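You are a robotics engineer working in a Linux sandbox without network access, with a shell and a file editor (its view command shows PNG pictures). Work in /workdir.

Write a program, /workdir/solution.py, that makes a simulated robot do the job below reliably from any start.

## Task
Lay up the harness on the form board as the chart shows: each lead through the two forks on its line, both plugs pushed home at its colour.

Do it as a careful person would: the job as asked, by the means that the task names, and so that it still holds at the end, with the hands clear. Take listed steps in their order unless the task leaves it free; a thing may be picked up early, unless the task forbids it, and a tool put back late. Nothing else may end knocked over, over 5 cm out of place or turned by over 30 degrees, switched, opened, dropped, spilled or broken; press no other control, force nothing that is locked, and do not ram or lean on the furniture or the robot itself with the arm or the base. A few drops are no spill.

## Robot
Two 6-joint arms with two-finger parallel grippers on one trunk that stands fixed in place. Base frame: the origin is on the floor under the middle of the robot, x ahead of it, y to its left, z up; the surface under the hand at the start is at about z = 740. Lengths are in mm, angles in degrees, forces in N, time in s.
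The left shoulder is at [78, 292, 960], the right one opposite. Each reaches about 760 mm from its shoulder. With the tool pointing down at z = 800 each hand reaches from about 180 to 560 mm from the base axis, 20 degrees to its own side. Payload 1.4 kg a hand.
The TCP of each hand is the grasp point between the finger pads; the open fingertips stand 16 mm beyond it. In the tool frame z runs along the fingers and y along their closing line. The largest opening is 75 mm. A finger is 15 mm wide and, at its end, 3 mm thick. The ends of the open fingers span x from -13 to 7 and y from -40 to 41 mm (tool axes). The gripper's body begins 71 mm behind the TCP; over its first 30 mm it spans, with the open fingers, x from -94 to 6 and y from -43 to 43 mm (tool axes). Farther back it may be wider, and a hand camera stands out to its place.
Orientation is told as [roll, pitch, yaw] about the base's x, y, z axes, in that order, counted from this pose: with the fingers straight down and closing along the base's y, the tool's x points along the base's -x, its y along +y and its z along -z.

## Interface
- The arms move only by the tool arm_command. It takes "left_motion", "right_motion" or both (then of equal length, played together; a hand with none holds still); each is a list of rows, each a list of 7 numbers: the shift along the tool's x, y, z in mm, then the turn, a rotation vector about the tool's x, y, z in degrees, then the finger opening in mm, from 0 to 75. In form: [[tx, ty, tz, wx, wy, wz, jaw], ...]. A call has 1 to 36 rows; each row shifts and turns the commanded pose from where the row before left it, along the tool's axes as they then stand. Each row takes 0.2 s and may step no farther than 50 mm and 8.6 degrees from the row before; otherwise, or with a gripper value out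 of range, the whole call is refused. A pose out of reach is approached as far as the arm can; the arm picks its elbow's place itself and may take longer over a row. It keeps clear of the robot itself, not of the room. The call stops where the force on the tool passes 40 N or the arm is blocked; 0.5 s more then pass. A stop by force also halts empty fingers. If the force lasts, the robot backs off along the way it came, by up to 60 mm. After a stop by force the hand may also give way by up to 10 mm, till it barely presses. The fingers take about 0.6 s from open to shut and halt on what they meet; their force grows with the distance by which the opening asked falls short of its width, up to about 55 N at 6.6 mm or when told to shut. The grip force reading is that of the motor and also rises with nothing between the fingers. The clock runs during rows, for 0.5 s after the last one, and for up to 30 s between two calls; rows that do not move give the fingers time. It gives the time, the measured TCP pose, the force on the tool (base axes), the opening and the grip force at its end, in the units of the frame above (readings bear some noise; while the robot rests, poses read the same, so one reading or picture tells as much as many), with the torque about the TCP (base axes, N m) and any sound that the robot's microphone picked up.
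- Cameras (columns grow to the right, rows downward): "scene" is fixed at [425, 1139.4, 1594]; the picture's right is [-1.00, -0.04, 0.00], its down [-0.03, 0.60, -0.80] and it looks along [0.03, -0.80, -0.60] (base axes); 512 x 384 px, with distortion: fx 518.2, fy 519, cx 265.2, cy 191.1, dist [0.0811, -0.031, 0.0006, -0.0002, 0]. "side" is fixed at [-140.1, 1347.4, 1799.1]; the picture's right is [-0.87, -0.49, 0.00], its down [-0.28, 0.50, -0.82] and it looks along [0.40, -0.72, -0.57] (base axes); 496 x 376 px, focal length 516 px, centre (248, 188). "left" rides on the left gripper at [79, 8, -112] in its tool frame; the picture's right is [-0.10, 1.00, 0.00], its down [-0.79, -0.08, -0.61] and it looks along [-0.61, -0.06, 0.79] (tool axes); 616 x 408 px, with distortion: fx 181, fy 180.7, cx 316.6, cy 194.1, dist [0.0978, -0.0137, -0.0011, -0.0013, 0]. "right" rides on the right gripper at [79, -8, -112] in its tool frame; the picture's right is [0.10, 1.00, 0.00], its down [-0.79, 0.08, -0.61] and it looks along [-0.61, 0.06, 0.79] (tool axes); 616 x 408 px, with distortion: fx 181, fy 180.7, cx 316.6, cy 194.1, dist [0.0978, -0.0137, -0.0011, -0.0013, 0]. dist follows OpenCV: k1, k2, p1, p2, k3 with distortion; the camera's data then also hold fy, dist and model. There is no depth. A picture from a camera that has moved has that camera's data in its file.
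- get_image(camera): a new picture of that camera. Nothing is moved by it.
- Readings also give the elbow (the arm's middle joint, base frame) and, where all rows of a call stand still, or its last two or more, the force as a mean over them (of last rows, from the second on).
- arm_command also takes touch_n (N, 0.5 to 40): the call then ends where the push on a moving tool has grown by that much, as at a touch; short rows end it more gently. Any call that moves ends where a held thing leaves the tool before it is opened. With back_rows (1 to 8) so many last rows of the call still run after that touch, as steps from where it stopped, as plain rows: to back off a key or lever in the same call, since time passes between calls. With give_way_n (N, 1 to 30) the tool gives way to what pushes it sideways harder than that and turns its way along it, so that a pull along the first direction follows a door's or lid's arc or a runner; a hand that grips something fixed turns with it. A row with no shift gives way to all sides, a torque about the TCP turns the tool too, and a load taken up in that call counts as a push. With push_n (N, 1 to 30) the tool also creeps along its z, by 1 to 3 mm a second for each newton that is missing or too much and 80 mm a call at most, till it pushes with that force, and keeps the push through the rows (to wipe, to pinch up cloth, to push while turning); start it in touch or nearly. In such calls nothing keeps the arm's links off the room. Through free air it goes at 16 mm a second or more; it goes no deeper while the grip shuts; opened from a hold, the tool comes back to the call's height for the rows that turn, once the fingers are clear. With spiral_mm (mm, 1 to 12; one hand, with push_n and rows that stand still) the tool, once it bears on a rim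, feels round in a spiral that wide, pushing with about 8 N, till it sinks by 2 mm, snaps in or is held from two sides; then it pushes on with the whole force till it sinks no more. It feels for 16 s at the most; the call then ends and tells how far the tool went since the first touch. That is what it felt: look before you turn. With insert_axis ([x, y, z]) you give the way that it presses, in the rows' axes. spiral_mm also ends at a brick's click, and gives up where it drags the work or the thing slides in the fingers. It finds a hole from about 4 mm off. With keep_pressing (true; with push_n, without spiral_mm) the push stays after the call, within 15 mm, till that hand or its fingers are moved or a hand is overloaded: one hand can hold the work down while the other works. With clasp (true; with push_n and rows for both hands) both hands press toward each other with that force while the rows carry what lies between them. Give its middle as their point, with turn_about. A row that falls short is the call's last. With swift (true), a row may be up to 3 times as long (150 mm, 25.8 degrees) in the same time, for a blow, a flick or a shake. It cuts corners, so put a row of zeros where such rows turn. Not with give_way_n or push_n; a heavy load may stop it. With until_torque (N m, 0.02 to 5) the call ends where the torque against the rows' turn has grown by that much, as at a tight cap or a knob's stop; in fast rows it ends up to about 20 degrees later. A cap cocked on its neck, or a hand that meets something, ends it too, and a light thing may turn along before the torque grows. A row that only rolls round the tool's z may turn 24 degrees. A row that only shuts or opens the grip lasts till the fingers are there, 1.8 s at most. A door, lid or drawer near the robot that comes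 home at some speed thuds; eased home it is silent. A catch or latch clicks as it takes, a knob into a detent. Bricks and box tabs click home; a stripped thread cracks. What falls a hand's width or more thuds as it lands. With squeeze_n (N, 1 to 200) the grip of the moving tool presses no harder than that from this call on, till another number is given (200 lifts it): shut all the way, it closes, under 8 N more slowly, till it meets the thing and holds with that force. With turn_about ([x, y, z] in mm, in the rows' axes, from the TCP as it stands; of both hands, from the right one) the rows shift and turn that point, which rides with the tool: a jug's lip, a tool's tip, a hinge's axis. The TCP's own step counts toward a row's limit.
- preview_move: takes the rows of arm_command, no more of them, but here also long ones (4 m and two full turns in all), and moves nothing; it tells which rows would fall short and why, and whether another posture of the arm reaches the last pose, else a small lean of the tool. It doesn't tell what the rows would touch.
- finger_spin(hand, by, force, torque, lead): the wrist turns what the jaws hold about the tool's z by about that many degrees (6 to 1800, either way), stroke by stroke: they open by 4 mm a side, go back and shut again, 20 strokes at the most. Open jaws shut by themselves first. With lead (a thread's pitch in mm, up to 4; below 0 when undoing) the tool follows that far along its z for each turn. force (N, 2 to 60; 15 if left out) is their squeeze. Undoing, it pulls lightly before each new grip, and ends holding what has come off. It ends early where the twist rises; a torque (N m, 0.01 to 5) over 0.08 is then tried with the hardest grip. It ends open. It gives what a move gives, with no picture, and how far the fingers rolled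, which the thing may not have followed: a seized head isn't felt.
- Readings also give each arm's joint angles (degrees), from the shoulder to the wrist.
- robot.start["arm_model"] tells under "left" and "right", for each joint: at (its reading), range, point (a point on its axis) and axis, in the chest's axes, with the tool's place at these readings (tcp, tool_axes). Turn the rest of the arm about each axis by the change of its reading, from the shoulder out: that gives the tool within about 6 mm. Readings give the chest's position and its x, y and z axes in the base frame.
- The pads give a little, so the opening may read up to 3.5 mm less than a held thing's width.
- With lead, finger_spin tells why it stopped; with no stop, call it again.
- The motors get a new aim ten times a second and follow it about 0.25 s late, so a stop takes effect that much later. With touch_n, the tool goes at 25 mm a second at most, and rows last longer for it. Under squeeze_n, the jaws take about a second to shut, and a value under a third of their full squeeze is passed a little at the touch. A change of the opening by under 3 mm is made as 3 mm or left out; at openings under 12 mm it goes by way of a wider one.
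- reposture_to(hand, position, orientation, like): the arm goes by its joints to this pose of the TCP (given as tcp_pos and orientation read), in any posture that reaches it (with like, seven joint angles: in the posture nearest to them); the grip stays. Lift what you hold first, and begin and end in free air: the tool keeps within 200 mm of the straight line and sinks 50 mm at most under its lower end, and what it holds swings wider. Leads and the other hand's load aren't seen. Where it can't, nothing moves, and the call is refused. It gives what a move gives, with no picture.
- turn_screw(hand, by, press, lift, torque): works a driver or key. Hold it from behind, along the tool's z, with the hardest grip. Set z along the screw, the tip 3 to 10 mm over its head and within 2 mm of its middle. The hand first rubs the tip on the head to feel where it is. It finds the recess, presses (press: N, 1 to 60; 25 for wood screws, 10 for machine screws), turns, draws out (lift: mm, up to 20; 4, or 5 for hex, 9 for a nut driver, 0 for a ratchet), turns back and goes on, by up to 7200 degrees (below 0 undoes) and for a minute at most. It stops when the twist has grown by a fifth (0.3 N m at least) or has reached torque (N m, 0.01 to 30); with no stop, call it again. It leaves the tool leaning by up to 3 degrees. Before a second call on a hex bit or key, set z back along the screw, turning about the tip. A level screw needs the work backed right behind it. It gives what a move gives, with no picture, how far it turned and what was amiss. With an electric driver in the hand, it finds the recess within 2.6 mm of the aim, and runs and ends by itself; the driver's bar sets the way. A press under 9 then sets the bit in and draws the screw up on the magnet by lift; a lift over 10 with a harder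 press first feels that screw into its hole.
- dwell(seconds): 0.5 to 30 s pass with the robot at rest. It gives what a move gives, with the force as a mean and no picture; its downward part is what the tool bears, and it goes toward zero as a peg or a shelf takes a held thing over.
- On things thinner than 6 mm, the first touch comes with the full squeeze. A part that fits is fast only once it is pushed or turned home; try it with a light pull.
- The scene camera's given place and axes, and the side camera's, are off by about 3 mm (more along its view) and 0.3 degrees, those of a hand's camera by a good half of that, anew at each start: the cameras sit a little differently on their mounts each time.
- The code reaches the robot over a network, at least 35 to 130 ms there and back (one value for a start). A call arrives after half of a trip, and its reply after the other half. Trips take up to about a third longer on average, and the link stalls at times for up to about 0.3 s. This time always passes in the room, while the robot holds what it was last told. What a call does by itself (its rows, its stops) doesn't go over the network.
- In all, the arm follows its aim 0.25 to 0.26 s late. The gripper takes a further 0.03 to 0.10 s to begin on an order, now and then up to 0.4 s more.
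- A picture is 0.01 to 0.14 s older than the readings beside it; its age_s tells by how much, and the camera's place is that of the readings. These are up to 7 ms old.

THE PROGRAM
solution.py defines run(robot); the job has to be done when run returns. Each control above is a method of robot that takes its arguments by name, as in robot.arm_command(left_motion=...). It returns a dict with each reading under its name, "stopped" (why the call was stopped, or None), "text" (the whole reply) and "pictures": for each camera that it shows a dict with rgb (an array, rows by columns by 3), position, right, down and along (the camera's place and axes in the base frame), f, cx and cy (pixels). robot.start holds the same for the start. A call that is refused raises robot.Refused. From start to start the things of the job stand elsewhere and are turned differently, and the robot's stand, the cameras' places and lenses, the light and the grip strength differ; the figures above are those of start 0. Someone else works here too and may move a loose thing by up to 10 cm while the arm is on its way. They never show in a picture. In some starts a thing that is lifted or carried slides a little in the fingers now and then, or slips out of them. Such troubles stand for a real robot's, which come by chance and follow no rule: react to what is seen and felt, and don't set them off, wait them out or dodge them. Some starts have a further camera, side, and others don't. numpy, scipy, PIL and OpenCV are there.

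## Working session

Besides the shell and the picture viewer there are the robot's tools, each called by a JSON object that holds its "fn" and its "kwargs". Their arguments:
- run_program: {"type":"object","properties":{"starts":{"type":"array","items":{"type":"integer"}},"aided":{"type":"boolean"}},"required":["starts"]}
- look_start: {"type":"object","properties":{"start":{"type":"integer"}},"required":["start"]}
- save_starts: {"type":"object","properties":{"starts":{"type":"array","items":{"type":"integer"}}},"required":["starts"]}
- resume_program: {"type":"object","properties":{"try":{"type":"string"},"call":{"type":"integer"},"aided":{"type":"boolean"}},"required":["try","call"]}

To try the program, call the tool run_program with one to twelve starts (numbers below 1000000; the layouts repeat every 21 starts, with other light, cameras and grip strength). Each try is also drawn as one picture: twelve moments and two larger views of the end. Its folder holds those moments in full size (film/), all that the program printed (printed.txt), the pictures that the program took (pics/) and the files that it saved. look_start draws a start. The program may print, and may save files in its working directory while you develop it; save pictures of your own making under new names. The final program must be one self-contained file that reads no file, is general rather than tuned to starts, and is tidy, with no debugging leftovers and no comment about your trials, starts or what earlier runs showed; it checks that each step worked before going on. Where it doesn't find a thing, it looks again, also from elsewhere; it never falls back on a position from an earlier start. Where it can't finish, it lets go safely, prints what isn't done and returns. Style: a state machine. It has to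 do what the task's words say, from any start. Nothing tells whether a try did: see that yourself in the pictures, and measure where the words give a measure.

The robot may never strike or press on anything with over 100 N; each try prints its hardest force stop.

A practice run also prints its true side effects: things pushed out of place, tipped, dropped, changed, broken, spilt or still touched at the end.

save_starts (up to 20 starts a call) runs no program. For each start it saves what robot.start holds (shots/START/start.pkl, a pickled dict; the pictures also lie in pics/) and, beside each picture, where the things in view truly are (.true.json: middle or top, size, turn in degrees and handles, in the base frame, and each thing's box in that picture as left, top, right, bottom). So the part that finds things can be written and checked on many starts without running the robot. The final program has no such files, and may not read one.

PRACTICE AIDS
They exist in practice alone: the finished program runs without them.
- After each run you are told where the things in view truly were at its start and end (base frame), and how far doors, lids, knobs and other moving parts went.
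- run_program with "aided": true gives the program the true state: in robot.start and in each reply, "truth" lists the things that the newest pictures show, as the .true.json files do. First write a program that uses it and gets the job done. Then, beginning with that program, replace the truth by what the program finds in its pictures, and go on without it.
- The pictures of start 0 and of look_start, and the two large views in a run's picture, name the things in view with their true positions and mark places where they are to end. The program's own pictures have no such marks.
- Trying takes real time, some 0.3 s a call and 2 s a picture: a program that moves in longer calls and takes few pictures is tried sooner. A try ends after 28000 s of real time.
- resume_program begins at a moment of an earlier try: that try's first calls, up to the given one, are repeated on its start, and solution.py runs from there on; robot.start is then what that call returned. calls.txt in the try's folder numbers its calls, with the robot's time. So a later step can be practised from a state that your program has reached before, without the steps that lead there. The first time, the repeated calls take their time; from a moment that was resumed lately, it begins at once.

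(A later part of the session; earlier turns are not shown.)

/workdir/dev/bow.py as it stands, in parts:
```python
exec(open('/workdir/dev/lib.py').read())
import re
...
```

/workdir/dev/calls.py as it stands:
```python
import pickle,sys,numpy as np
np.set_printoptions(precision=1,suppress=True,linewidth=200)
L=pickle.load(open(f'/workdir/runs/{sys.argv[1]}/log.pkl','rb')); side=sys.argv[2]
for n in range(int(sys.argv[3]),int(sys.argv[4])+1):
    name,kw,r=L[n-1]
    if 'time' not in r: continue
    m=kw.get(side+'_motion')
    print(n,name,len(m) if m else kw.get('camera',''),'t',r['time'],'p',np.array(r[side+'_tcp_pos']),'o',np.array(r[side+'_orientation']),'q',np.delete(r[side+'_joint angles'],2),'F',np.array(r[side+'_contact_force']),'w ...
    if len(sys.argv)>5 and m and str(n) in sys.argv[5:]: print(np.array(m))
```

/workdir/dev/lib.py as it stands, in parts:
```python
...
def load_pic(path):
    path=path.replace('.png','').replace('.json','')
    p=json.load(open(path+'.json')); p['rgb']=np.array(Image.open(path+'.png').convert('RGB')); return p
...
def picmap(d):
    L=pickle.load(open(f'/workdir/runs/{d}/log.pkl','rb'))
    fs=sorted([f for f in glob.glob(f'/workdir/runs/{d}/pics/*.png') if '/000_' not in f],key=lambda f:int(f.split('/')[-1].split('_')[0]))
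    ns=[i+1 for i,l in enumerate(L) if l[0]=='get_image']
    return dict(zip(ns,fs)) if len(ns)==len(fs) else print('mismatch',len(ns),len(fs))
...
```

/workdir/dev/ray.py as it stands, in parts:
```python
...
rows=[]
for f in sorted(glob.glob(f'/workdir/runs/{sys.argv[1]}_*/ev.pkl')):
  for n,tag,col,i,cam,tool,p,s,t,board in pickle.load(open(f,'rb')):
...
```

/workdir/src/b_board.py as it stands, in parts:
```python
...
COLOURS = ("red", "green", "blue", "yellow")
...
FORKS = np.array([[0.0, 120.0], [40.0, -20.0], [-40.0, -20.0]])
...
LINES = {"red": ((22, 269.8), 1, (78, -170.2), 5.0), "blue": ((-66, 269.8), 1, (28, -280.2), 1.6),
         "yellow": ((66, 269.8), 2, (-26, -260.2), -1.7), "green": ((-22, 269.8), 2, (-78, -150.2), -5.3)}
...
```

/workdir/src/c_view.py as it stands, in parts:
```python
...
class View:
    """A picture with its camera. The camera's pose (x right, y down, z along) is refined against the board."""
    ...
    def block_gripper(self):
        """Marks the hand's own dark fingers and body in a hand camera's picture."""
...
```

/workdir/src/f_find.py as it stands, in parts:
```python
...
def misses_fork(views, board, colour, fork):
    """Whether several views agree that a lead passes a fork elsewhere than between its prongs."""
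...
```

```bash
cd /workdir; S(){ grep -v ' ~ ' runs/$1/trace.txt | awk -v a=$2 -v b=$3 '{n=($1=="#")?$2:$1} n>=a && n<=b' | sed 's/([0-9]*, [0-9]*) //' | cut -c1-140; }; S 036_start8 355 420 | grep -v "nose\|sweep\|work\|moving" | head -40; echo; S 046_start36 838 900 | grep -v "nose\|sweep\|work\|moving" | head -24; echo;  S 047_start25 208 262 | grep -v "nose\|sweep\|work\|moving" | head -30; for x in "044_start26 left 340 343" "046_start34 right 219 223" "046_start34 left 328 331" "046_start47 left 266 270"; do python3 dev/calls.py $x | cut -c1-170; echo; done
```

```text
355 sight yA 0.38  err [0.8 4.7 3.6] y158 p0 2.3
355 STATE  locate yellow
358 found yA [823.2 301.8 747.5] -10.0
358 STATE  pick yellow
358 plan yA False None
358 STATE  hoist yellow
   # 360 stopped in row 15 (right hand): the held thing left the tool; the commanded pose is now the measured one [] thud
361 STATE  take_stock yellow
362 hold yB 0.00 boot [ 6.5  0.6 12. ] [-31.9   3.    0.5] w 0.0 err [-12.6  63.6 218.4] y4 p2
366 STATE  locate yellow
370 found yB [811.2 264.8 747.5] -20.0
370 STATE  pick yellow
370 plan yB False None
370 plan yA False None
373 STATE  pick yellow
373 plan yB False None
373 plan yA False (105, '60/0')
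375 sight yA 0.95  err [-0.1  1.9  3.6] y0 p0 2.3
377 sight yA 0.97  err [-0.7 -1.1  2.7] y1 p1 2.3
379 STATE  pick yellow
379 plan yB False None
379 plan yA False (114, '65/0')
381 sight yA 0.97  err [-0.9  1.4  4.6] y1 p0 2.4
383 STATE  pick yellow
383 plan yB False None
383 plan yA False (114, '65/0')
385 STATE  pick yellow
385 plan yB False None
385 plan yA False None
387 STATE  pick yellow
387 plan yB False None
387 plan yA False (114, '65/0')
389 sight yA 0.97  err [-1.   2.   4.4] y0 p0 2.3
391 sight yA 0.97  err [-0.8  2.8  3.8] y1 p0 2.4
393 STATE  pick yellow
393 plan yB False None
393 plan yA False (114, '65/0')
395 sight yA 0.95  err [-0.4  2.8  4.3] y1 p0 2.4
397 STATE  pick yellow
397 plan yB False None

838 low yB [-1.  -0.1 -0.9]
842 shut yB 0.77 boot [ 6.8  0.5 12.5] [-38.6  23.    4.5] w 5.4 err [ 2.4  0.7 -0.4] y1 p-1 [-8.6  2.2 11.3]
842 STATE  hoist yellow
   # 844 stopped in row 7 (right hand): the held thing left the tool; the commanded pose is now the measured one [] None
845 STATE  take_stock yellow
846 hold yB 0.00 boot [ 6.8  0.5 12.5] [-38.6  23.    4.5] w 0.0 err [ 0.6  6.  77.8] y24 p18
850 STATE  locate yellow
855 found yA [356.4 138.1 747.5] -20.0 False
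855 found yB [ 420.6 -436.9  747.5] 150.0 False
855 STATE  pick yellow
855 plan yA True 20/0
857 sight yA 1.00  err [-0.2  0.6  1.4] y-0 p-0 0.5
857 STATE  pick yellow
857 plan yA True 20/0
859 sight yA 1.00  err [-1.1  1.4  2.5] y0 p0 0.6
862 STATE  pick yellow
862 plan yA False 20/0
864 sight yA 0.93  err [-1.2  1.7  2.9] y0 p0 0.6
867 STATE  pick yellow
867 plan yA False 20/0
869 sight yA 0.98  err [-1.1  1.5  3.2] y0 p1 0.6
872 STATE  pick yellow
872 plan yA False 20/0
874 sight yA 1.00  err [-1.2  1.8  3.7] y0 p1 0.6

210 low yB [0.7 0.9 0.9]
214 shut yB 0.97 boot [ 3.4  0.1 14.1] [-54.   -0.8  -3.3] w 6.7 err [-0.2 -3.8  3.6] y-2 p1 [-1.7  0.1  1.2]
214 STATE  lift yellow
   # 215 stopped in row 5 (right hand): the held thing left the tool; the commanded pose is now the measured one [] None
216 STATE  take_stock yellow
217 hold yA 0.98 boot [ 4.6 -0.2 11.5] [31.4  2.7 -3.9] w 6.3 err [-0.5  0.5  1.6] y0 p0
218 hold yB 0.00 boot [ 3.4  0.1 14.1] [-54.   -0.8  -3.3] w 0.0 err [ -1.4 -11.9  50.5] y-5 p1
220 STATE  locate yellow
223 found yB [ 786.5 -273.2  747.5] -170.0 False
223 STATE  pick yellow
223 plan yB False -55/0
226 sight yB 0.93  err [1.9 0.3 2. ] y-0 p0 0.6
228 sight yB 0.97  err [ 0.9 -1.6  3.2] y-0 p1 1.7
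229 low yB [0.2 1.  1.2]
233 shut yB 0.00 boot [ 1.5 -1.4 11.6] [-57.   -0.3   0.6] w 0.0 err [-16.2 -15.6   1. ] y-0 p0 [-1.4  0.4  2. ]
235 STATE  pick yellow
235 plan yB False -50/0
237 sight yB 0.38  err [-29.   -8.8   3.2] y-0 p0 1.8
237 STATE  locate yellow
240 found yB [ 819.  -271.1  747.5] -160.0 False
240 STATE  pick yellow
240 plan yB False False
240 STATE  hoist yellow
244 hang yA
245 hang yA
246 hold yA 0.93 boot [ 6.2 -0.3 11.3] [32.3  6.1 -2.2] w 5.7 err [ 5.7  6.  -0.2] y-138 p-1
249 hold yA 0.95 boot [ 6.7 -0.5 11.2] [33.4  6.4 -1.8] w 5.7 err [ 0.7 -1.5 -0.3] y-3 p2
253 STATE  locate yellow
257 found yB [ 376.3 -171.4  747.5] 170.0 False
257 STATE  pick yellow
340 arm_command 4 t 477.8 p [730.  128.6 752.5] o [  52.6    4.4 -107. ] q [ 19.   78.   54.2  -4.9  94.3 -92.3] F [-2.7  0.8  2.1] w 16.6 
341 arm_command 6 t 479.5 p [733.8 140.6 751.1] o [  52.6    4.4 -107.3] q [ 17.7  78.2  54.2  -5.1  93.  -93.3] F [-0.8  0.   0.4] w 12.5 
342 arm_command 12 t 482.2 p [741.5 137.6 751.1] o [  53.9    4.6 -107.3] q [ 17.7  80.5  50.3  -4.8  93.  -93.5] F [-1.2  0.8  0.7] w 12.5 stopped in row 11 (left hand):
343 arm_command 4 t 483.6 p [741.4 137.2 751. ] o [  53.9    4.5 -107.4] q [ 17.7  80.5  50.3  -4.8  93.  -93.4] F [-0.1  0.3  1.2] w 12.5 

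219 arm_command 5 t 283.7 p [731.8 -73.2 748.6] o [-47.7  -0.3 111.2] q [ 22.4  89.4  26.3  16.6  90.6 -89. ] F [0.1 0.2 1.9] w 15.8 
220 arm_command 6 t 285.5 p [734.9 -83.7 747.1] o [-46.9  -0.4 111.6] q [ 21.2  90.1  24.5  18.4  89.4 -90. ] F [ 2.   1.6 -0.1] w 13.0 
221 arm_command 11 t 288.3 p [739.1 -81.2 746.3] o [-48.4   0.3 111.8] q [ 21.4  92.   22.   17.5  89.9 -90.6] F [-13.8  -2.7  16.7] w 12.5 
222 arm_command 4 t 289.3 p [741.1 -79.5 751.3] o [-49.3   0.7 111.9] q [ 21.5  91.5  22.7  16.5  90.2 -90.8] F [-1.7 -1.2  0.2] w 0.0 stopped in row 1 (right hand): the 
223 arm_command 4 t 290.6 p [737.  -80.7 743.4] o [-48.5   0.7 111.9] q [ 21.5  90.4  26.2  14.8  90.2 -90.8] F [-3.5 -0.9  0.5] w 0.0 

328 arm_command 4 t 452.6 p [744.6 227.  757.2] o [  50.     0.4 -100.9] q [  9.6  76.   54.3  -0.3  89.2 -91.2] F [-0.6 -0.2  1. ] w 15.8 
329 arm_command 6 t 454.3 p [746.1 238.2 755. ] o [  50.1    0.3 -101.1] q [  8.4  76.3  54.2  -0.5  88.1 -92. ] F [-1.  -1.4  1.3] w 12.8 
330 arm_command 11 t 456.9 p [754.7 236.2 754.8] o [  51.2    0.3 -101.1] q [  8.4  78.7  50.1   0.   88.1 -91.9] F [-0.7 -0.3  0.9] w 12.8 stopped in row 10 (left hand):
331 arm_command 4 t 458.3 p [754.7 235.9 754.8] o [  51.2    0.3 -101.1] q [  8.4  78.7  50.1   0.   88.1 -92. ] F [ 0.9 -0.1  0.1] w 12.8 

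266 arm_command 4 t 360.8 p [393.6 360.9 753. ] o [ 22.9   2.6 -95.4] q [ -3.6  24.4 144.3 -11.6  88.8 -99.3] F [-3.6 -1.4  8.7] w 16.0 
267 arm_command 6 t 362.6 p [392.7 363.1 751.8] o [ 22.9   2.1 -95.9] q [  -4.4   24.4  144.4  -11.7   87.9 -100.3] F [-7.3 -6.3 14.3] w 13.0 
268 arm_command 8 t 364.8 p [393.2 363.6 751.4] o [ 22.8   1.  -96.2] q [  -5.2   24.4  144.1  -11.    86.5 -100.8] F [-16.5  -9.3  31.5] w 13.0 
269 arm_command 4 t 365.7 p [399.2 365.7 750.2] o [ 24.    1.3 -95.9] q [  -5.4   25.5  143.7  -13.    86.6 -100.9] F [ 0.2 -0.1  2.8] w 4.8 stopped in row 1 (left hand):
270 arm_command 4 t 367.0 p [399.2 365.6 750.2] o [ 24.    1.3 -95.9] q [  -5.4   25.5  143.7  -13.    86.6 -100.9] F [0.3 0.6 0. ] w 4.8 
```

```bash
cd /workdir; cat dev/lib.py | head -40; cat > dev/forks.py <<'E'
exec(open('/workdir/dev/lib.py').read())
out=[]
def trace(tag,e,*a): out.append(a)
rows=[]
for f in sorted(glob.glob(f'/workdir/runs/{sys.argv[1]}_*/ev.pkl')):
    d=f.split('/')[-2]; E=[e for e in pickle.load(open(f,'rb')) if e[1]=='survey'][-4:]
    if len(E)<4: continue
    M=picmap(d); V=[]
    for e in E:
        v=View(load_pic(M[e[0]])); v.block_gripper(); v.camera=e[4]; V.append(v)
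    s=''
    for c in COLOURS:
        for fk in FORKS[[0,LINES[c][1]]]:
            m=misses_fork(V,E[0][9],c,fk); a=out[-1]
            i,o=float(a[1][:4]),float(a[2][:4])
            s+=f" {c[0]}{i:.2f}/{o:.2f}"+('!'+a[2][4:] if m else '')
    print(d[2:].replace('_start',' '),s)
E
python3 dev/forks.py '04[4678]'
```

```text
import glob,pickle,json,sys
from PIL import Image
for f in sorted(glob.glob('/workdir/src/*.py')): exec(compile(open(f).read(),f,'exec'))
np.set_printoptions(precision=2,suppress=True,linewidth=190)
def trace(*a): pass
def load_pic(path):
    path=path.replace('.png','').replace('.json','')
    p=json.load(open(path+'.json')); p['rgb']=np.array(Image.open(path+'.png').convert('RGB')); return p
def save(img,name): Image.fromarray(img).save(name)
def crop_overlay(v,pts,centre,half=40,z=6,more=()):
    c=np.round(centre).astype(int); im=cv2.copyMakeBorder(v.raw.astype(np.uint8),200,200,200,200,cv2.BORDER_CONSTANT)
    c=np.clip(c,-100,700)
    im=cv2.resize(im[c[1]+200-half:c[1]+200+half,c[0]+200-half:c[0]+200+half],None,fx=z,fy=z,interpolation=cv2.INTER_CUBIC)
    for P,col in ((pts,(255,0,255)),(more,(0,255,255))):
        for p in P: cv2.circle(im,tuple(int(x*16) for x in (p-c+half+.5)*z-.5),24,col,-1,cv2.LINE_AA,4)
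    return im
def tile(ims,cols):
    ims=list(ims)+[np.zeros_like(ims[0])]*(-len(ims)%cols)
    return np.vstack([np.hstack(ims[k:k+cols]) for k in range(0,len(ims),cols)])
def picmap(d):
    L=pickle.load(open(f'/workdir/runs/{d}/log.pkl','rb'))
    fs=sorted([f for f in glob.glob(f'/workdir/runs/{d}/pics/*.png') if '/000_' not in f],key=lambda f:int(f.split('/')[-1].split('_')[0]))
    ns=[i+1 for i,l in enumerate(L) if l[0]=='get_image']
    return dict(zip(ns,fs)) if len(ns)==len(fs) else print('mismatch',len(ns),len(fs))
class Plot:
    def __init__(s,xl,yl,title='',size=400):
        s.im=np.full((size,size,3),255,np.uint8); s.xl,s.yl,s.n=xl,yl,size
        for x in range(int(xl[0]),int(xl[1])+1):
            if x%2==0: cv2.line(s.im,s.at(x,yl[0]),s.at(x,yl[1]),(0,0,0) if x==0 else (225,225,225)); cv2.putText(s.im,str(x),(s.at(x,0)[0],size-3),0,.35,(0,0,0))
        for y in range(int(yl[0]),int(yl[1])+1):
            if y%2==0: cv2.line(s.im,s.at(xl[0],y),s.at(xl[1],y),(0,0,0) if y==0 else (225,225,225)); cv2.putText(s.im,str(y),(2,s.at(0,y)[1]),0,.35,(0,0,0))
        cv2.putText(s.im,title,(30,14),0,.45,(0,0,0))
    def at(s,x,y): return int((x-s.xl[0])/(s.xl[1]-s.xl[0])*s.n),int((s.yl[1]-y)/(s.yl[1]-s.yl[0])*s.n)
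    def dot(s,x,y,c,r=2,f=-1): cv2.circle(s.im,s.at(x,y),r,{'r':(230,0,0),'g':(0,170,0),'b':(0,0,255),'k':(0,0,0)}[c],f)
4 21  r0.47/0.45 r0.84/0.64 g0.35/0.39 g0.82/0.55 b0.39/0.40 b0.99/0.90 y0.77/0.55 y1.00/0.98
4 22  r0.27/0.45 r0.90/0.67 g0.37/0.40 g0.82/0.59 b0.49/0.44 b1.00/0.86 y0.77/0.66 y1.00/0.94
4 23  r0.21/0.40 r0.89/0.66 g0.30/0.40 g0.82/0.50 b0.42/0.40 b0.98/0.82 y0.76/0.65 y1.00/0.98
4 24  r0.35/0.40 r0.93/0.72 g0.52/0.40 g0.60/0.49 b0.70/0.40 b1.00/0.98 y0.68/0.47 y1.00/0.44
4 26  r0.43/0.40 r0.98/0.73 g0.35/0.39 g0.84/0.60 b0.74/0.46 b1.00/0.95 y0.70/0.54 y1.00/0.46
4 29  r0.43/0.40 r0.96/0.67 g0.34/0.35 g0.68/0.50 b0.61/0.40 b1.00/0.88 y0.80/0.67 y1.00/0.66
4 30  r0.22/0.40 r0.91/0.67 g0.48/0.40 g0.86/0.58 b0.45/0.43 b1.00/0.94 y0.78/0.52 y1.00/0.94
4 31  r0.26/0.39 r0.93/0.61 g0.29/0.32 g0.95/0.58 b0.72/0.38 b0.99/0.86 y0.55/0.50 y1.00/0.97
4 33  r0.25/0.40 r0.96/0.66 g0.32/0.43 g0.94/0.58 b0.51/0.38 b1.00/0.92 y0.79/0.56 y1.00/0.97
4 39  r0.57/0.40 r1.00/0.72 g0.46/0.46 g0.93/0.64 b0.13/0.32 b0.33/0.83!@70,14 y0.80/0.62 y0.98/0.71
4 40  r0.28/0.40 r0.91/0.60 g0.37/0.40 g0.87/0.57 b0.73/0.41 b0.99/0.94 y0.55/0.49 y1.00/0.95
6 25  r0.46/0.40 r0.99/0.71 g0.33/0.34 g0.97/0.68 b0.72/0.40 b1.00/0.89 y0.69/0.50 y0.98/0.57
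6 27  r0.34/0.42 r0.95/0.67 g0.44/0.34 g0.58/0.38 b0.62/0.38 b1.00/0.89 y0.80/0.57 y0.98/0.40
6 28  r0.47/0.45 r0.96/0.61 g0.37/0.39 g0.75/0.51 b0.70/0.45 b1.00/0.88 y0.70/0.45 y0.93/0.58
6 32  r0.09/0.24 r0.22/0.33 g0.40/0.46 g0.95/0.51 b0.10/0.20 b0.12/0.24 y0.76/0.52 y1.00/0.98
6 34  r0.33/0.40 r0.96/0.65 g0.30/0.43 g0.90/0.61 b0.70/0.42 b1.00/0.94 y0.55/0.47 y1.00/0.98
6 35  r0.52/0.41 r0.94/0.68 g0.55/0.45 g0.94/0.61 b0.70/0.40 b1.00/0.94 y0.14/0.30 y0.31/0.28
6 36  r0.65/0.40 r1.00/0.78 g0.70/0.48 g1.00/0.69 b0.14/0.29 b0.31/0.67!@58,56 y0.21/0.29 y0.24/0.28
6 37  r0.32/0.40 r0.94/0.66 g0.33/0.38 g0.95/0.57 b0.50/0.39 b1.00/0.95 y0.75/0.55 y1.00/0.98
6 38  r0.38/0.41 r0.96/0.66 g0.32/0.38 g0.92/0.56 b0.72/0.35 b1.00/0.86 y0.55/0.52 y1.00/0.99
6 47  r0.47/0.40 r0.81/0.66 g0.35/0.41 g0.83/0.62 b0.75/0.42 b0.91/0.55 y0.69/0.51 y0.99/0.40
6 60  r0.55/0.40 r0.98/0.73 g0.55/0.41 g1.00/0.62 b0.73/0.40 b1.00/0.99 y0.19/0.80!@-70,20 y0.22/0.80!@-52,2
7 25  r0.25/0.40 r0.91/0.69 g0.36/0.40 g0.88/0.56 b0.70/0.40 b0.99/0.93 y0.58/0.50 y1.00/0.96
7 26  r0.30/0.38 r0.94/0.75 g0.34/0.40 g0.88/0.56 b0.74/0.44 b1.00/1.00 y0.60/0.56 y1.00/0.98
7 28  r0.45/0.41 r0.92/0.56 g0.33/0.41 g0.96/0.62 b0.70/0.46 b1.00/0.93 y0.57/0.48 y1.00/0.98
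7 32  r0.28/0.40 r1.00/0.67 g0.60/0.40 g0.79/0.52 b0.08/0.14 b0.11/0.31 y0.79/0.48 y1.00/0.94
7 36  r0.32/0.40 r0.99/0.75 g0.45/0.44 g1.00/0.76 b0.66/0.40 b1.00/0.90 y0.78/0.61 y1.00/0.97
7 39  r0.52/0.40 r1.00/0.73 g0.46/0.48 g0.95/0.70 b0.12/0.34 b0.33/1.00!@-24,12 y0.78/0.59 y1.00/0.99
7 47  r0.45/0.40 r0.83/0.65 g0.33/0.40 g0.83/0.58 b0.75/0.45 b0.89/0.61 y0.68/0.54 y1.00/0.40
7 57  r0.29/0.40 r0.96/0.75 g0.35/0.45 g0.93/0.73 b0.55/0.40 b1.00/0.98 y0.80/0.69 y1.00/0.98
7 60  r0.29/0.40 r0.99/0.81 g0.45/0.36 g1.00/0.78 b0.67/0.40 b1.00/0.98 y0.80/0.69 y1.00/0.99
8 25  r0.29/0.40 r0.97/0.70 g0.27/0.37 g0.94/0.67 b0.73/0.43 b0.99/0.92 y0.57/0.48 y1.00/0.98
8 28  r0.56/0.45 r0.95/0.67 g0.34/0.39 g0.92/0.65 b0.73/0.39 b1.00/0.91 y0.70/0.47 y1.00/0.46
8 39  r0.34/0.40 r0.82/0.57 g0.45/0.50 g0.91/0.70 b0.54/0.40 b0.83/0.56 y0.78/0.59 y1.00/0.98
8 60  r0.31/0.40 r0.86/0.69 g0.43/0.34 g0.96/0.77 b0.66/0.40 b0.88/0.64 y0.79/0.67 y1.00/0.98
```

```bash
cd /workdir; ls; ls src dev; wc -l src/*; cat dev/mk.sh; cat dev/main.py; cat dev/trace.py
```

```text
__pycache__
dev
pics
runs
shots
solution.py
src
start0
tmp
dev:
an1.py
an2.py
avg.py
ba.py
ba2.py
bench.py
bias.py
bias2.py
bias3.py
bias4.py
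bias5.py
bias6.py
bias7.py
bow.py
calls.py
catch.py
caught.py
chartov.py
chartov2.py
chartx.py
cmd.py
cmdq.py
common.py
cross.py
cross2.py
cross3.py
cross4.py
dbg_sight.py
e10.py
e11.py
e12.py
e13.py
e14.py
e2.py
e20.py
e21.py
e22.py
e23.py
e24.py
e25.py
e26.py
e27.py
e28.py
e29.py
e3.py
e30.py
e31.py
e32.py
e33.py
e4.py
e5.py
e6.py
e7.py
e8.py
e9.py
exp.py
fk.py
flip.py
forks.py
grips.py
head.py
head2.py
holdstat.py
ims.py
ins.py
ins2.py
jl.py
jq.py
kin.py
kin0.py
lay.py
lib.py
main.py
mk.sh
mont.py
mosaic.py
moved.py
outl.py
ov.py
parkchk.py
pk.py
pk2.py
pk3.py
pk4.py
pk5.py
plugdim.py
pov.py
pre.py
press.py
prof.py
qerr.py
rake_old.txt
ray.py
reach.py
reach2.py
refit.py
refit2.py
rel.py
rel2.py
resid.py
resight.py
seat.py
sh.py
shots
show.py
stops.py
sub.py
sweep.py
sweep2.py
tfind.py
tr.py
trace.py
tt.py
util.py
vp.py
white.py

src:
a_geom.py
b_board.py
c_view.py
d_arm.py
e_plan.py
f_find.py
g_end.py
h_job.py
  131 src/a_geom.py
   59 src/b_board.py
  268 src/c_view.py
  302 src/d_arm.py
  110 src/e_plan.py
  203 src/f_find.py
  270 src/g_end.py
  347 src/h_job.py
 1690 total
#!/bin/bash
cd /workdir; cat src/[a-z]*.py dev/trace.py "$@" > solution.py; python3 -m py_compile solution.py


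def run(robot):
    robot=Spy(robot); job=Job(robot)
    try:
        job.run()
        robot.get_image(camera='scene')
        if robot.truth:
            out=''
            for col in COLOURS:
                for i,S in enumerate(socket_poses(col)):
                    S=pose([530,50*round(job.rig.board[1,3]/50),752])@S; t=robot.plug(col,S[:3,3])
                    out+=f" {col[0]}{'AB'[i]} "+('?' if not t else f"{apply(inv(S),t['centre'])[1]-2:.0f}")
            note(out)
        say(' '.join(l.split(' ',2)[2] for l in robot.lines if ' fork ' in l))
        note('calls',robot.n,'time',round(job.rig.arms[0].time),'states',sum('STATE' in l for l in robot.lines))
    finally: robot.dump()
import pickle,time
np.set_printoptions(precision=1,suppress=True,linewidth=200)
SPY=None
VAR={}
class Spy:
    def __init__(s,robot):
        global SPY; SPY=s
        s.robot=robot; s.start=robot.start; s.Refused=robot.Refused; s.log=[]; s.truth=robot.start.get('truth'); s.n=0; s.t0=time.time(); s.ev=[]; s.lines=[]
    def __getattr__(s,name):
        f=getattr(s.robot,name)
        def g(**kw):
            r=f(**kw); s.n+=1
            if r.get('truth'): s.truth=r['truth']
            s.log.append((name,kw,{k:v for k,v in r.items() if k!='pictures'}))
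            if name!='get_image' and name!='preview_move':
                ex=[l for l in r['text'].split('\n') if l.split(':')[0] not in r and 'joints allow' not in l]
                ex+=[f'{k}: {v}' for k,v in r.items() if 'reach' in k]
                if r['stopped'] or ex or r.get('heard') not in (None,'snap'): say('   #',s.n,r['stopped'],[x[:150] for x in ex],r.get('heard'))
            return r
        return g
    def dump(s): open('trace.txt','w').write('\n'.join(s.lines)+'\n'); pickle.dump(s.log,open('log.pkl','wb')); pickle.dump(s.ev,open('ev.pkl','wb')); print('real',round(time.time()-s.t0))
    def plug(s,col,near):
        if not s.truth: return None
        T=s.truth['things'] if isinstance(s.truth,dict) else s.truth
        T=[t for t in T if t['name']==col+' plug']
        return min(T,key=lambda t:norm(np.array(t['centre'])-near)) if T else None
def tplug(t):
    R=turn(t['yaw']*Z); return pose(np.array(t['centre'])+[0,0,.5]-2*R[:,1],R)
R0=np.array([[0,1,0],[1,0,0],[0,0,-1.]])
def rt(G): return f"{np.degrees(np.arctan2(G[0,2],-G[2,2])):.0f}/{np.degrees(np.arcsin(G[1,2])):.0f}"
def trace(tag,e,*a):
    name=e.colour[0]+'AB'[e.index] if hasattr(e,'index') else ''
    if tag=='settle': SPY.lines.append(f'{SPY.n} ~ {a[0]}'); return
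    if a and isinstance(a[0],View):
        v,p,s=a[:3]; t=SPY.plug(e.colour,p[:3,3]); H=inv(v.tool)@p
        SPY.ev.append((SPY.n,tag,e.colour,e.index,v.camera,v.tool,p,s,t,e.rig.board))
        d=''
        off=e.rig.board[:3,3]-[530,50*round(e.rig.board[1,3]/50),752]; TB=pose(e.rig.board[:3,3]-off); p=TB@inv(e.rig.board)@p
        if t: d=f"err {apply(p,[0,2,0])-t['centre']} y{(np.degrees(np.arctan2(-p[0,1],p[1,1]))-t['yaw']+180)%360-180:.0f} p{180-np.degrees(np.arccos(p[2,1]))-t['tilt']:.0f}"
        if t and tag=='nose':
            ax=turn(t['yaw']*Z)@turn((t['tilt']-90)*X)@Y; d+=f" TRUE {apply(inv(TB@inv(e.rig.board)@e.socket),t['centre']+24*ax)-14*Y} p{t['tilt']-90}"
        h=f"boot {apply(H,BOOT)} {turn_of(H[:3,:3]@R0)} w {e.arm.width}" if tag in('shut','hold') else ''
        say(SPY.n,tag,name,v.counts,f'{s:.2f}',h,d,*[round(float(x),1) if isinstance(x,float) else x for x in a[3:]])
    else: say(SPY.n,tag,name,*a)
def say(*a): SPY.lines.append(' '.join(map(str,a)))
def note(*a): say(*a); print(*a)
```

```bash
cd /workdir; cat src/a_*.py src/b_*.py
```

```text
import contextlib
import itertools

import cv2
import numpy as np
from scipy.spatial.transform import Rotation

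# ---------------------------------------------------------------- poses (4 x 4, mm and degrees)

X, Y, Z = np.eye(3)
DOWN = np.diag([-1.0, 1.0, -1.0])


def turn(vector):
    """Rotation matrix of a rotation vector in degrees."""
    return cv2.Rodrigues(np.radians(np.asarray(vector, float)))[0]


def turn_of(matrix):
    return np.degrees(Rotation.from_matrix(matrix).as_rotvec())


def pose(position=(0, 0, 0), rotation=np.eye(3)):
    out = np.eye(4)
    out[:3, :3], out[:3, 3] = rotation, position
    return out


def inv(t):
    return pose(-t[:3, :3].T @ t[:3, 3], t[:3, :3].T)


def apply(t, points):
    return np.asarray(points, float) @ t[:3, :3].T + t[:3, 3]


def shifted(t, shift):
    return pose(t[:3, 3] + shift, t[:3, :3])


def nudged(t, step):
    """The pose shifted by step[:3] and turned about its own origin by step[3:], in outer axes."""
    return pose(t[:3, 3] + step[:3], turn(step[3:]) @ t[:3, :3])


def step_between(a, b):
    """The step that nudges a to b."""
    return np.r_[b[:3, 3] - a[:3, 3], turn_of(b[:3, :3] @ a[:3, :3].T)]


def norm(v):
    return np.linalg.norm(v, axis=-1)


def unit(v):
    v = np.asarray(v, float)
    return v / np.maximum(norm(v), 1e-9)[..., None]


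def ray_hits_boxes(origins, directions, boxes, reach=np.inf):
    """Whether each ray meets one of the axis-parallel boxes (n, 2, 3) within reach times its direction."""
    d = np.where(np.abs(directions) < 1e-9, 1e-9, directions)[:, None]
    o = np.broadcast_to(origins, directions.shape)[:, None]
    t0, t1 = (boxes[None, :, 0] - o) / d, (boxes[None, :, 1] - o) / d
    enter, leave = np.minimum(t0, t1).max(2), np.maximum(t0, t1).min(2)
    return ((leave > np.maximum(enter, 0)) & (enter < reach)).any(1)


# ---------------------------------------------------------------- the arms' kinematics

JOINT_RANGE = np.array([[-148, 173], [-88, 118], [2, 175], [-88, 88], [2, 178], [-118, 118]], float)
SHOULDER_OUT, UPPER_ARM, FOREARM, WRIST = 20.0, 264.0, np.array([245.0, 0, 60.0]), 74.0
HAND = np.array([-44.0, 0, -166.3])
FOREARM_LENGTH = float(norm(FOREARM))
FOREARM_ANGLE = float(np.degrees(np.arctan2(FOREARM[2], FOREARM[0])))
FULL_STRETCH = UPPER_ARM + FOREARM_LENGTH
FINGERTIP, FINGER_EDGE, WIDEST = 16.0, 5.5, 75.0


class Chain:
    """Forward and inverse kinematics of one arm."""

    def __init__(self, base, mirror):
        self.base, self.mirror = np.asarray(base, float), mirror

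    def frames(self, q):
        """Points and axes of the six joints, and the tool's pose."""
        m = self.mirror
        axes = (m * Z, Y, Y, Y, -m * X, -m * Z)
        links = (SHOULDER_OUT * X, UPPER_ARM * Z, FOREARM, -WRIST * Z, 0 * Z, HAND)
        p, r, points, directions = self.base, np.eye(3), [], []
        for axis, angle, link in zip(axes, q - np.array([0, 0, 90, 90, 90, 0]), links):
            points.append(p)
            directions.append(r @ axis)
            r = r @ turn(axis * angle)
            p = p + r @ link
        return np.array(points), np.array(directions), pose(p, r @ DOWN)

    def forward(self, q):
        return self.frames(q)[2]

    def jacobian(self, q, point=None):
        """Motion of a point on the tool (mm) and the tool's turn (degrees) for a degree of each joint."""
        points, axes, tool = self.frames(q)
        point = tool[:3, 3] if point is None else point
        return np.hstack([np.radians(np.cross(axes, point - points)), axes]).T

    def solve(self, tool):
        """Joint angles for a pose, and how far the wrist stands from the shoulder."""
        r = tool[:3, :3] @ DOWN
        wrist = tool[:3, 3] - r @ HAND - self.base
        heading = np.degrees(np.arctan2(wrist[1], wrist[0]))
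        back = turn(-heading * Z)
        m = back @ r
        pitch, side, roll = np.degrees([np.arctan2(m[0, 2], m[2, 2]), -np.arcsin(np.clip(m[1, 2], -1, 1)),
                                        np.arctan2(m[1, 0], m[1, 1])])
        w = back @ wrist + turn(pitch * Y) @ (WRIST * Z) - SHOULDER_OUT * X
        stretch = np.hypot(w[0], w[2])
        cosine = (stretch ** 2 - UPPER_ARM ** 2 - FOREARM_LENGTH ** 2) / (2 * UPPER_ARM * FOREARM_LENGTH)
        bend = np.arccos(np.clip(cosine, -1, 1))
        lead = np.arctan2(FOREARM_LENGTH * np.sin(bend), UPPER_ARM + FOREARM_LENGTH * np.cos(bend))
        q2, q3 = np.degrees(np.arctan2(w[0], w[2]) - lead), np.degrees(bend) + FOREARM_ANGLE
        return np.array([self.mirror * heading, q2, q3, pitch + 180 - q2 - q3,
                         90 - self.mirror * side, -self.mirror * roll]), stretch

    def margin(self, tool):
        """How well a pose lies in reach: the least travel that a joint, or the stretched arm, has to spare."""
        q, stretch = self.solve(tool)
        return min((FULL_STRETCH - stretch) / 2.5, np.min(q - JOINT_RANGE[:, 0]), np.min(JOINT_RANGE[:, 1] - q))


# ---------------------------------------------------------------- the form board and the plugs
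# Board frame: origin in the middle of the board's top, y along it towards the socket strip.

COLOURS = ("red", "green", "blue", "yellow")
BOARD_HALF = np.array([104.8, 329.6])
BOARD_THICKNESS = 12.0
HOUSING_HEIGHT, HOUSING_DEPTH, HOUSING_HALF_WIDTH, STRIP_HALF_WIDTH = 38.0, 34.0, 20.0, 88.0
HOLE_HEIGHT, HOLE_HALF = 20.0, (7.3, 4.7)
FORKS = np.array([[0.0, 120.0], [40.0, -20.0], [-40.0, -20.0]])
# For each line: its socket in the strip, its second fork, its single socket, and its offset in the forks.
LINES = {"red": ((22, 269.8), 1, (78, -170.2), 5.0), "blue": ((-66, 269.8), 1, (28, -280.2), 1.6),
         "yellow": ((66, 269.8), 2, (-26, -260.2), -1.7), "green": ((-22, 269.8), 2, (-78, -150.2), -5.3)}
HOUSINGS = np.array([[(-STRIP_HALF_WIDTH, 269.8, 0), (STRIP_HALF_WIDTH, 269.8 + HOUSING_DEPTH, HOUSING_HEIGHT)]]
                    + [[(x - HOUSING_HALF_WIDTH, y - HOUSING_DEPTH, 0), (x + HOUSING_HALF_WIDTH, y, HOUSING_HEIGHT)]
                       for _, _, (x, y), _ in LINES.values()])

# Plug frame: origin in the middle of the body, y towards the nose, z through the broad face.
BODY_HALF, NOSE_LENGTH = np.array([10.0, 14.0, 7.5]), 12.0
BOOT, NOSE_TIP = -(BODY_HALF[1] + 4) * Y, (BODY_HALF[1] + NOSE_LENGTH) * Y
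END_FOR_END = pose(NOSE_LENGTH / 2 * Y, turn(180 * Z))
# The body, the nose up to its chamfer, and the boot.
PLUG_BOXES = np.array([[-BODY_HALF, BODY_HALF], [(-7, 14, -4.5), (7, 24.5, 4.5)], [(-4.5, -28, -4.5), (4.5, -14, 4.5)]])
BODY_ROUNDING, NOSE_ROUNDING = 1.4, 0.1
# Half the length, y and z of the dark line at the nose's root and of the edge of its dark tip.
NOSE_LINES = ((5.5, 14.0, 5.0), (4.0, 26.0, 2.5))
# From the middle of one plug's body to the other's.
LEAD_LENGTH = {"red": 486.0, "green": 466.0, "blue": 611.0, "yellow": 591.0}


def board_marks():
    """Points on the board's lines and edges: place, way along, way to the marked side, kind, colour."""
    marks = []

    def stroke(a, b, side, kind, colour, count, margin):
        a, b = np.asarray(a, float), np.asarray(b, float)
        for t in np.linspace(margin, 1 - margin, count):
            marks.append((a + (b - a) * t, unit(b - a), side, kind, colour))

    def rectangle(middle, u, v, inward, kind, colour, counts, margin=0.2):
        for a, b, count in ((u, v, counts[0]), (-u, v, counts[0]), (v, u, counts[1]), (-v, u, counts[1])):
            stroke(middle + a - b, middle + a + b, -inward * unit(a), kind, colour, count, margin)

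    rectangle(0 * Z, BOARD_HALF[0] * X, BOARD_HALF[1] * Y, 1, "rim", "white", (60, 24), 0.02)
    for colour, (a, fork, b, offset) in LINES.items():
        line = [a, (a[0], a[1] - 36), FORKS[0] + (offset, 0), FORKS[fork] + (0.9 * offset, 0), (b[0], b[1] + 36), b]
        for i, (count, margin) in enumerate(((4, 0.15), (10, 0.22), (10, 0.18), (12, 0.15), (4, 0.15))):
            stroke([*line[i], 0], [*line[i + 1], 0], X, "line", colour, count, margin)
        for (x, y), way in ((a, 1), (b, -1)):
            rectangle(np.array([x, y + 11.2 * way, HOUSING_HEIGHT + 0.3]), 13.05 * X, 9.1 * Y, 1, "label", colour, (5, 7))
            rectangle(np.array([x, y, HOLE_HEIGHT]), HOLE_HALF[0] * X, HOLE_HALF[1] * Z, -1, "hole", "grey", (3, 3))
    for fork, angle in itertools.product(FORKS, np.arange(16) * 22.5 + 11):
        out = turn(angle * Z) @ X
        marks.append((np.r_[fork, 0.8] + 16 * out, np.cross(Z, out), out, "foot", "white"))
    return [np.array(column) for column in zip(*marks)]


MARK_POINT, MARK_ALONG, MARK_SIDE, MARK_KIND, MARK_COLOUR = board_marks()
```

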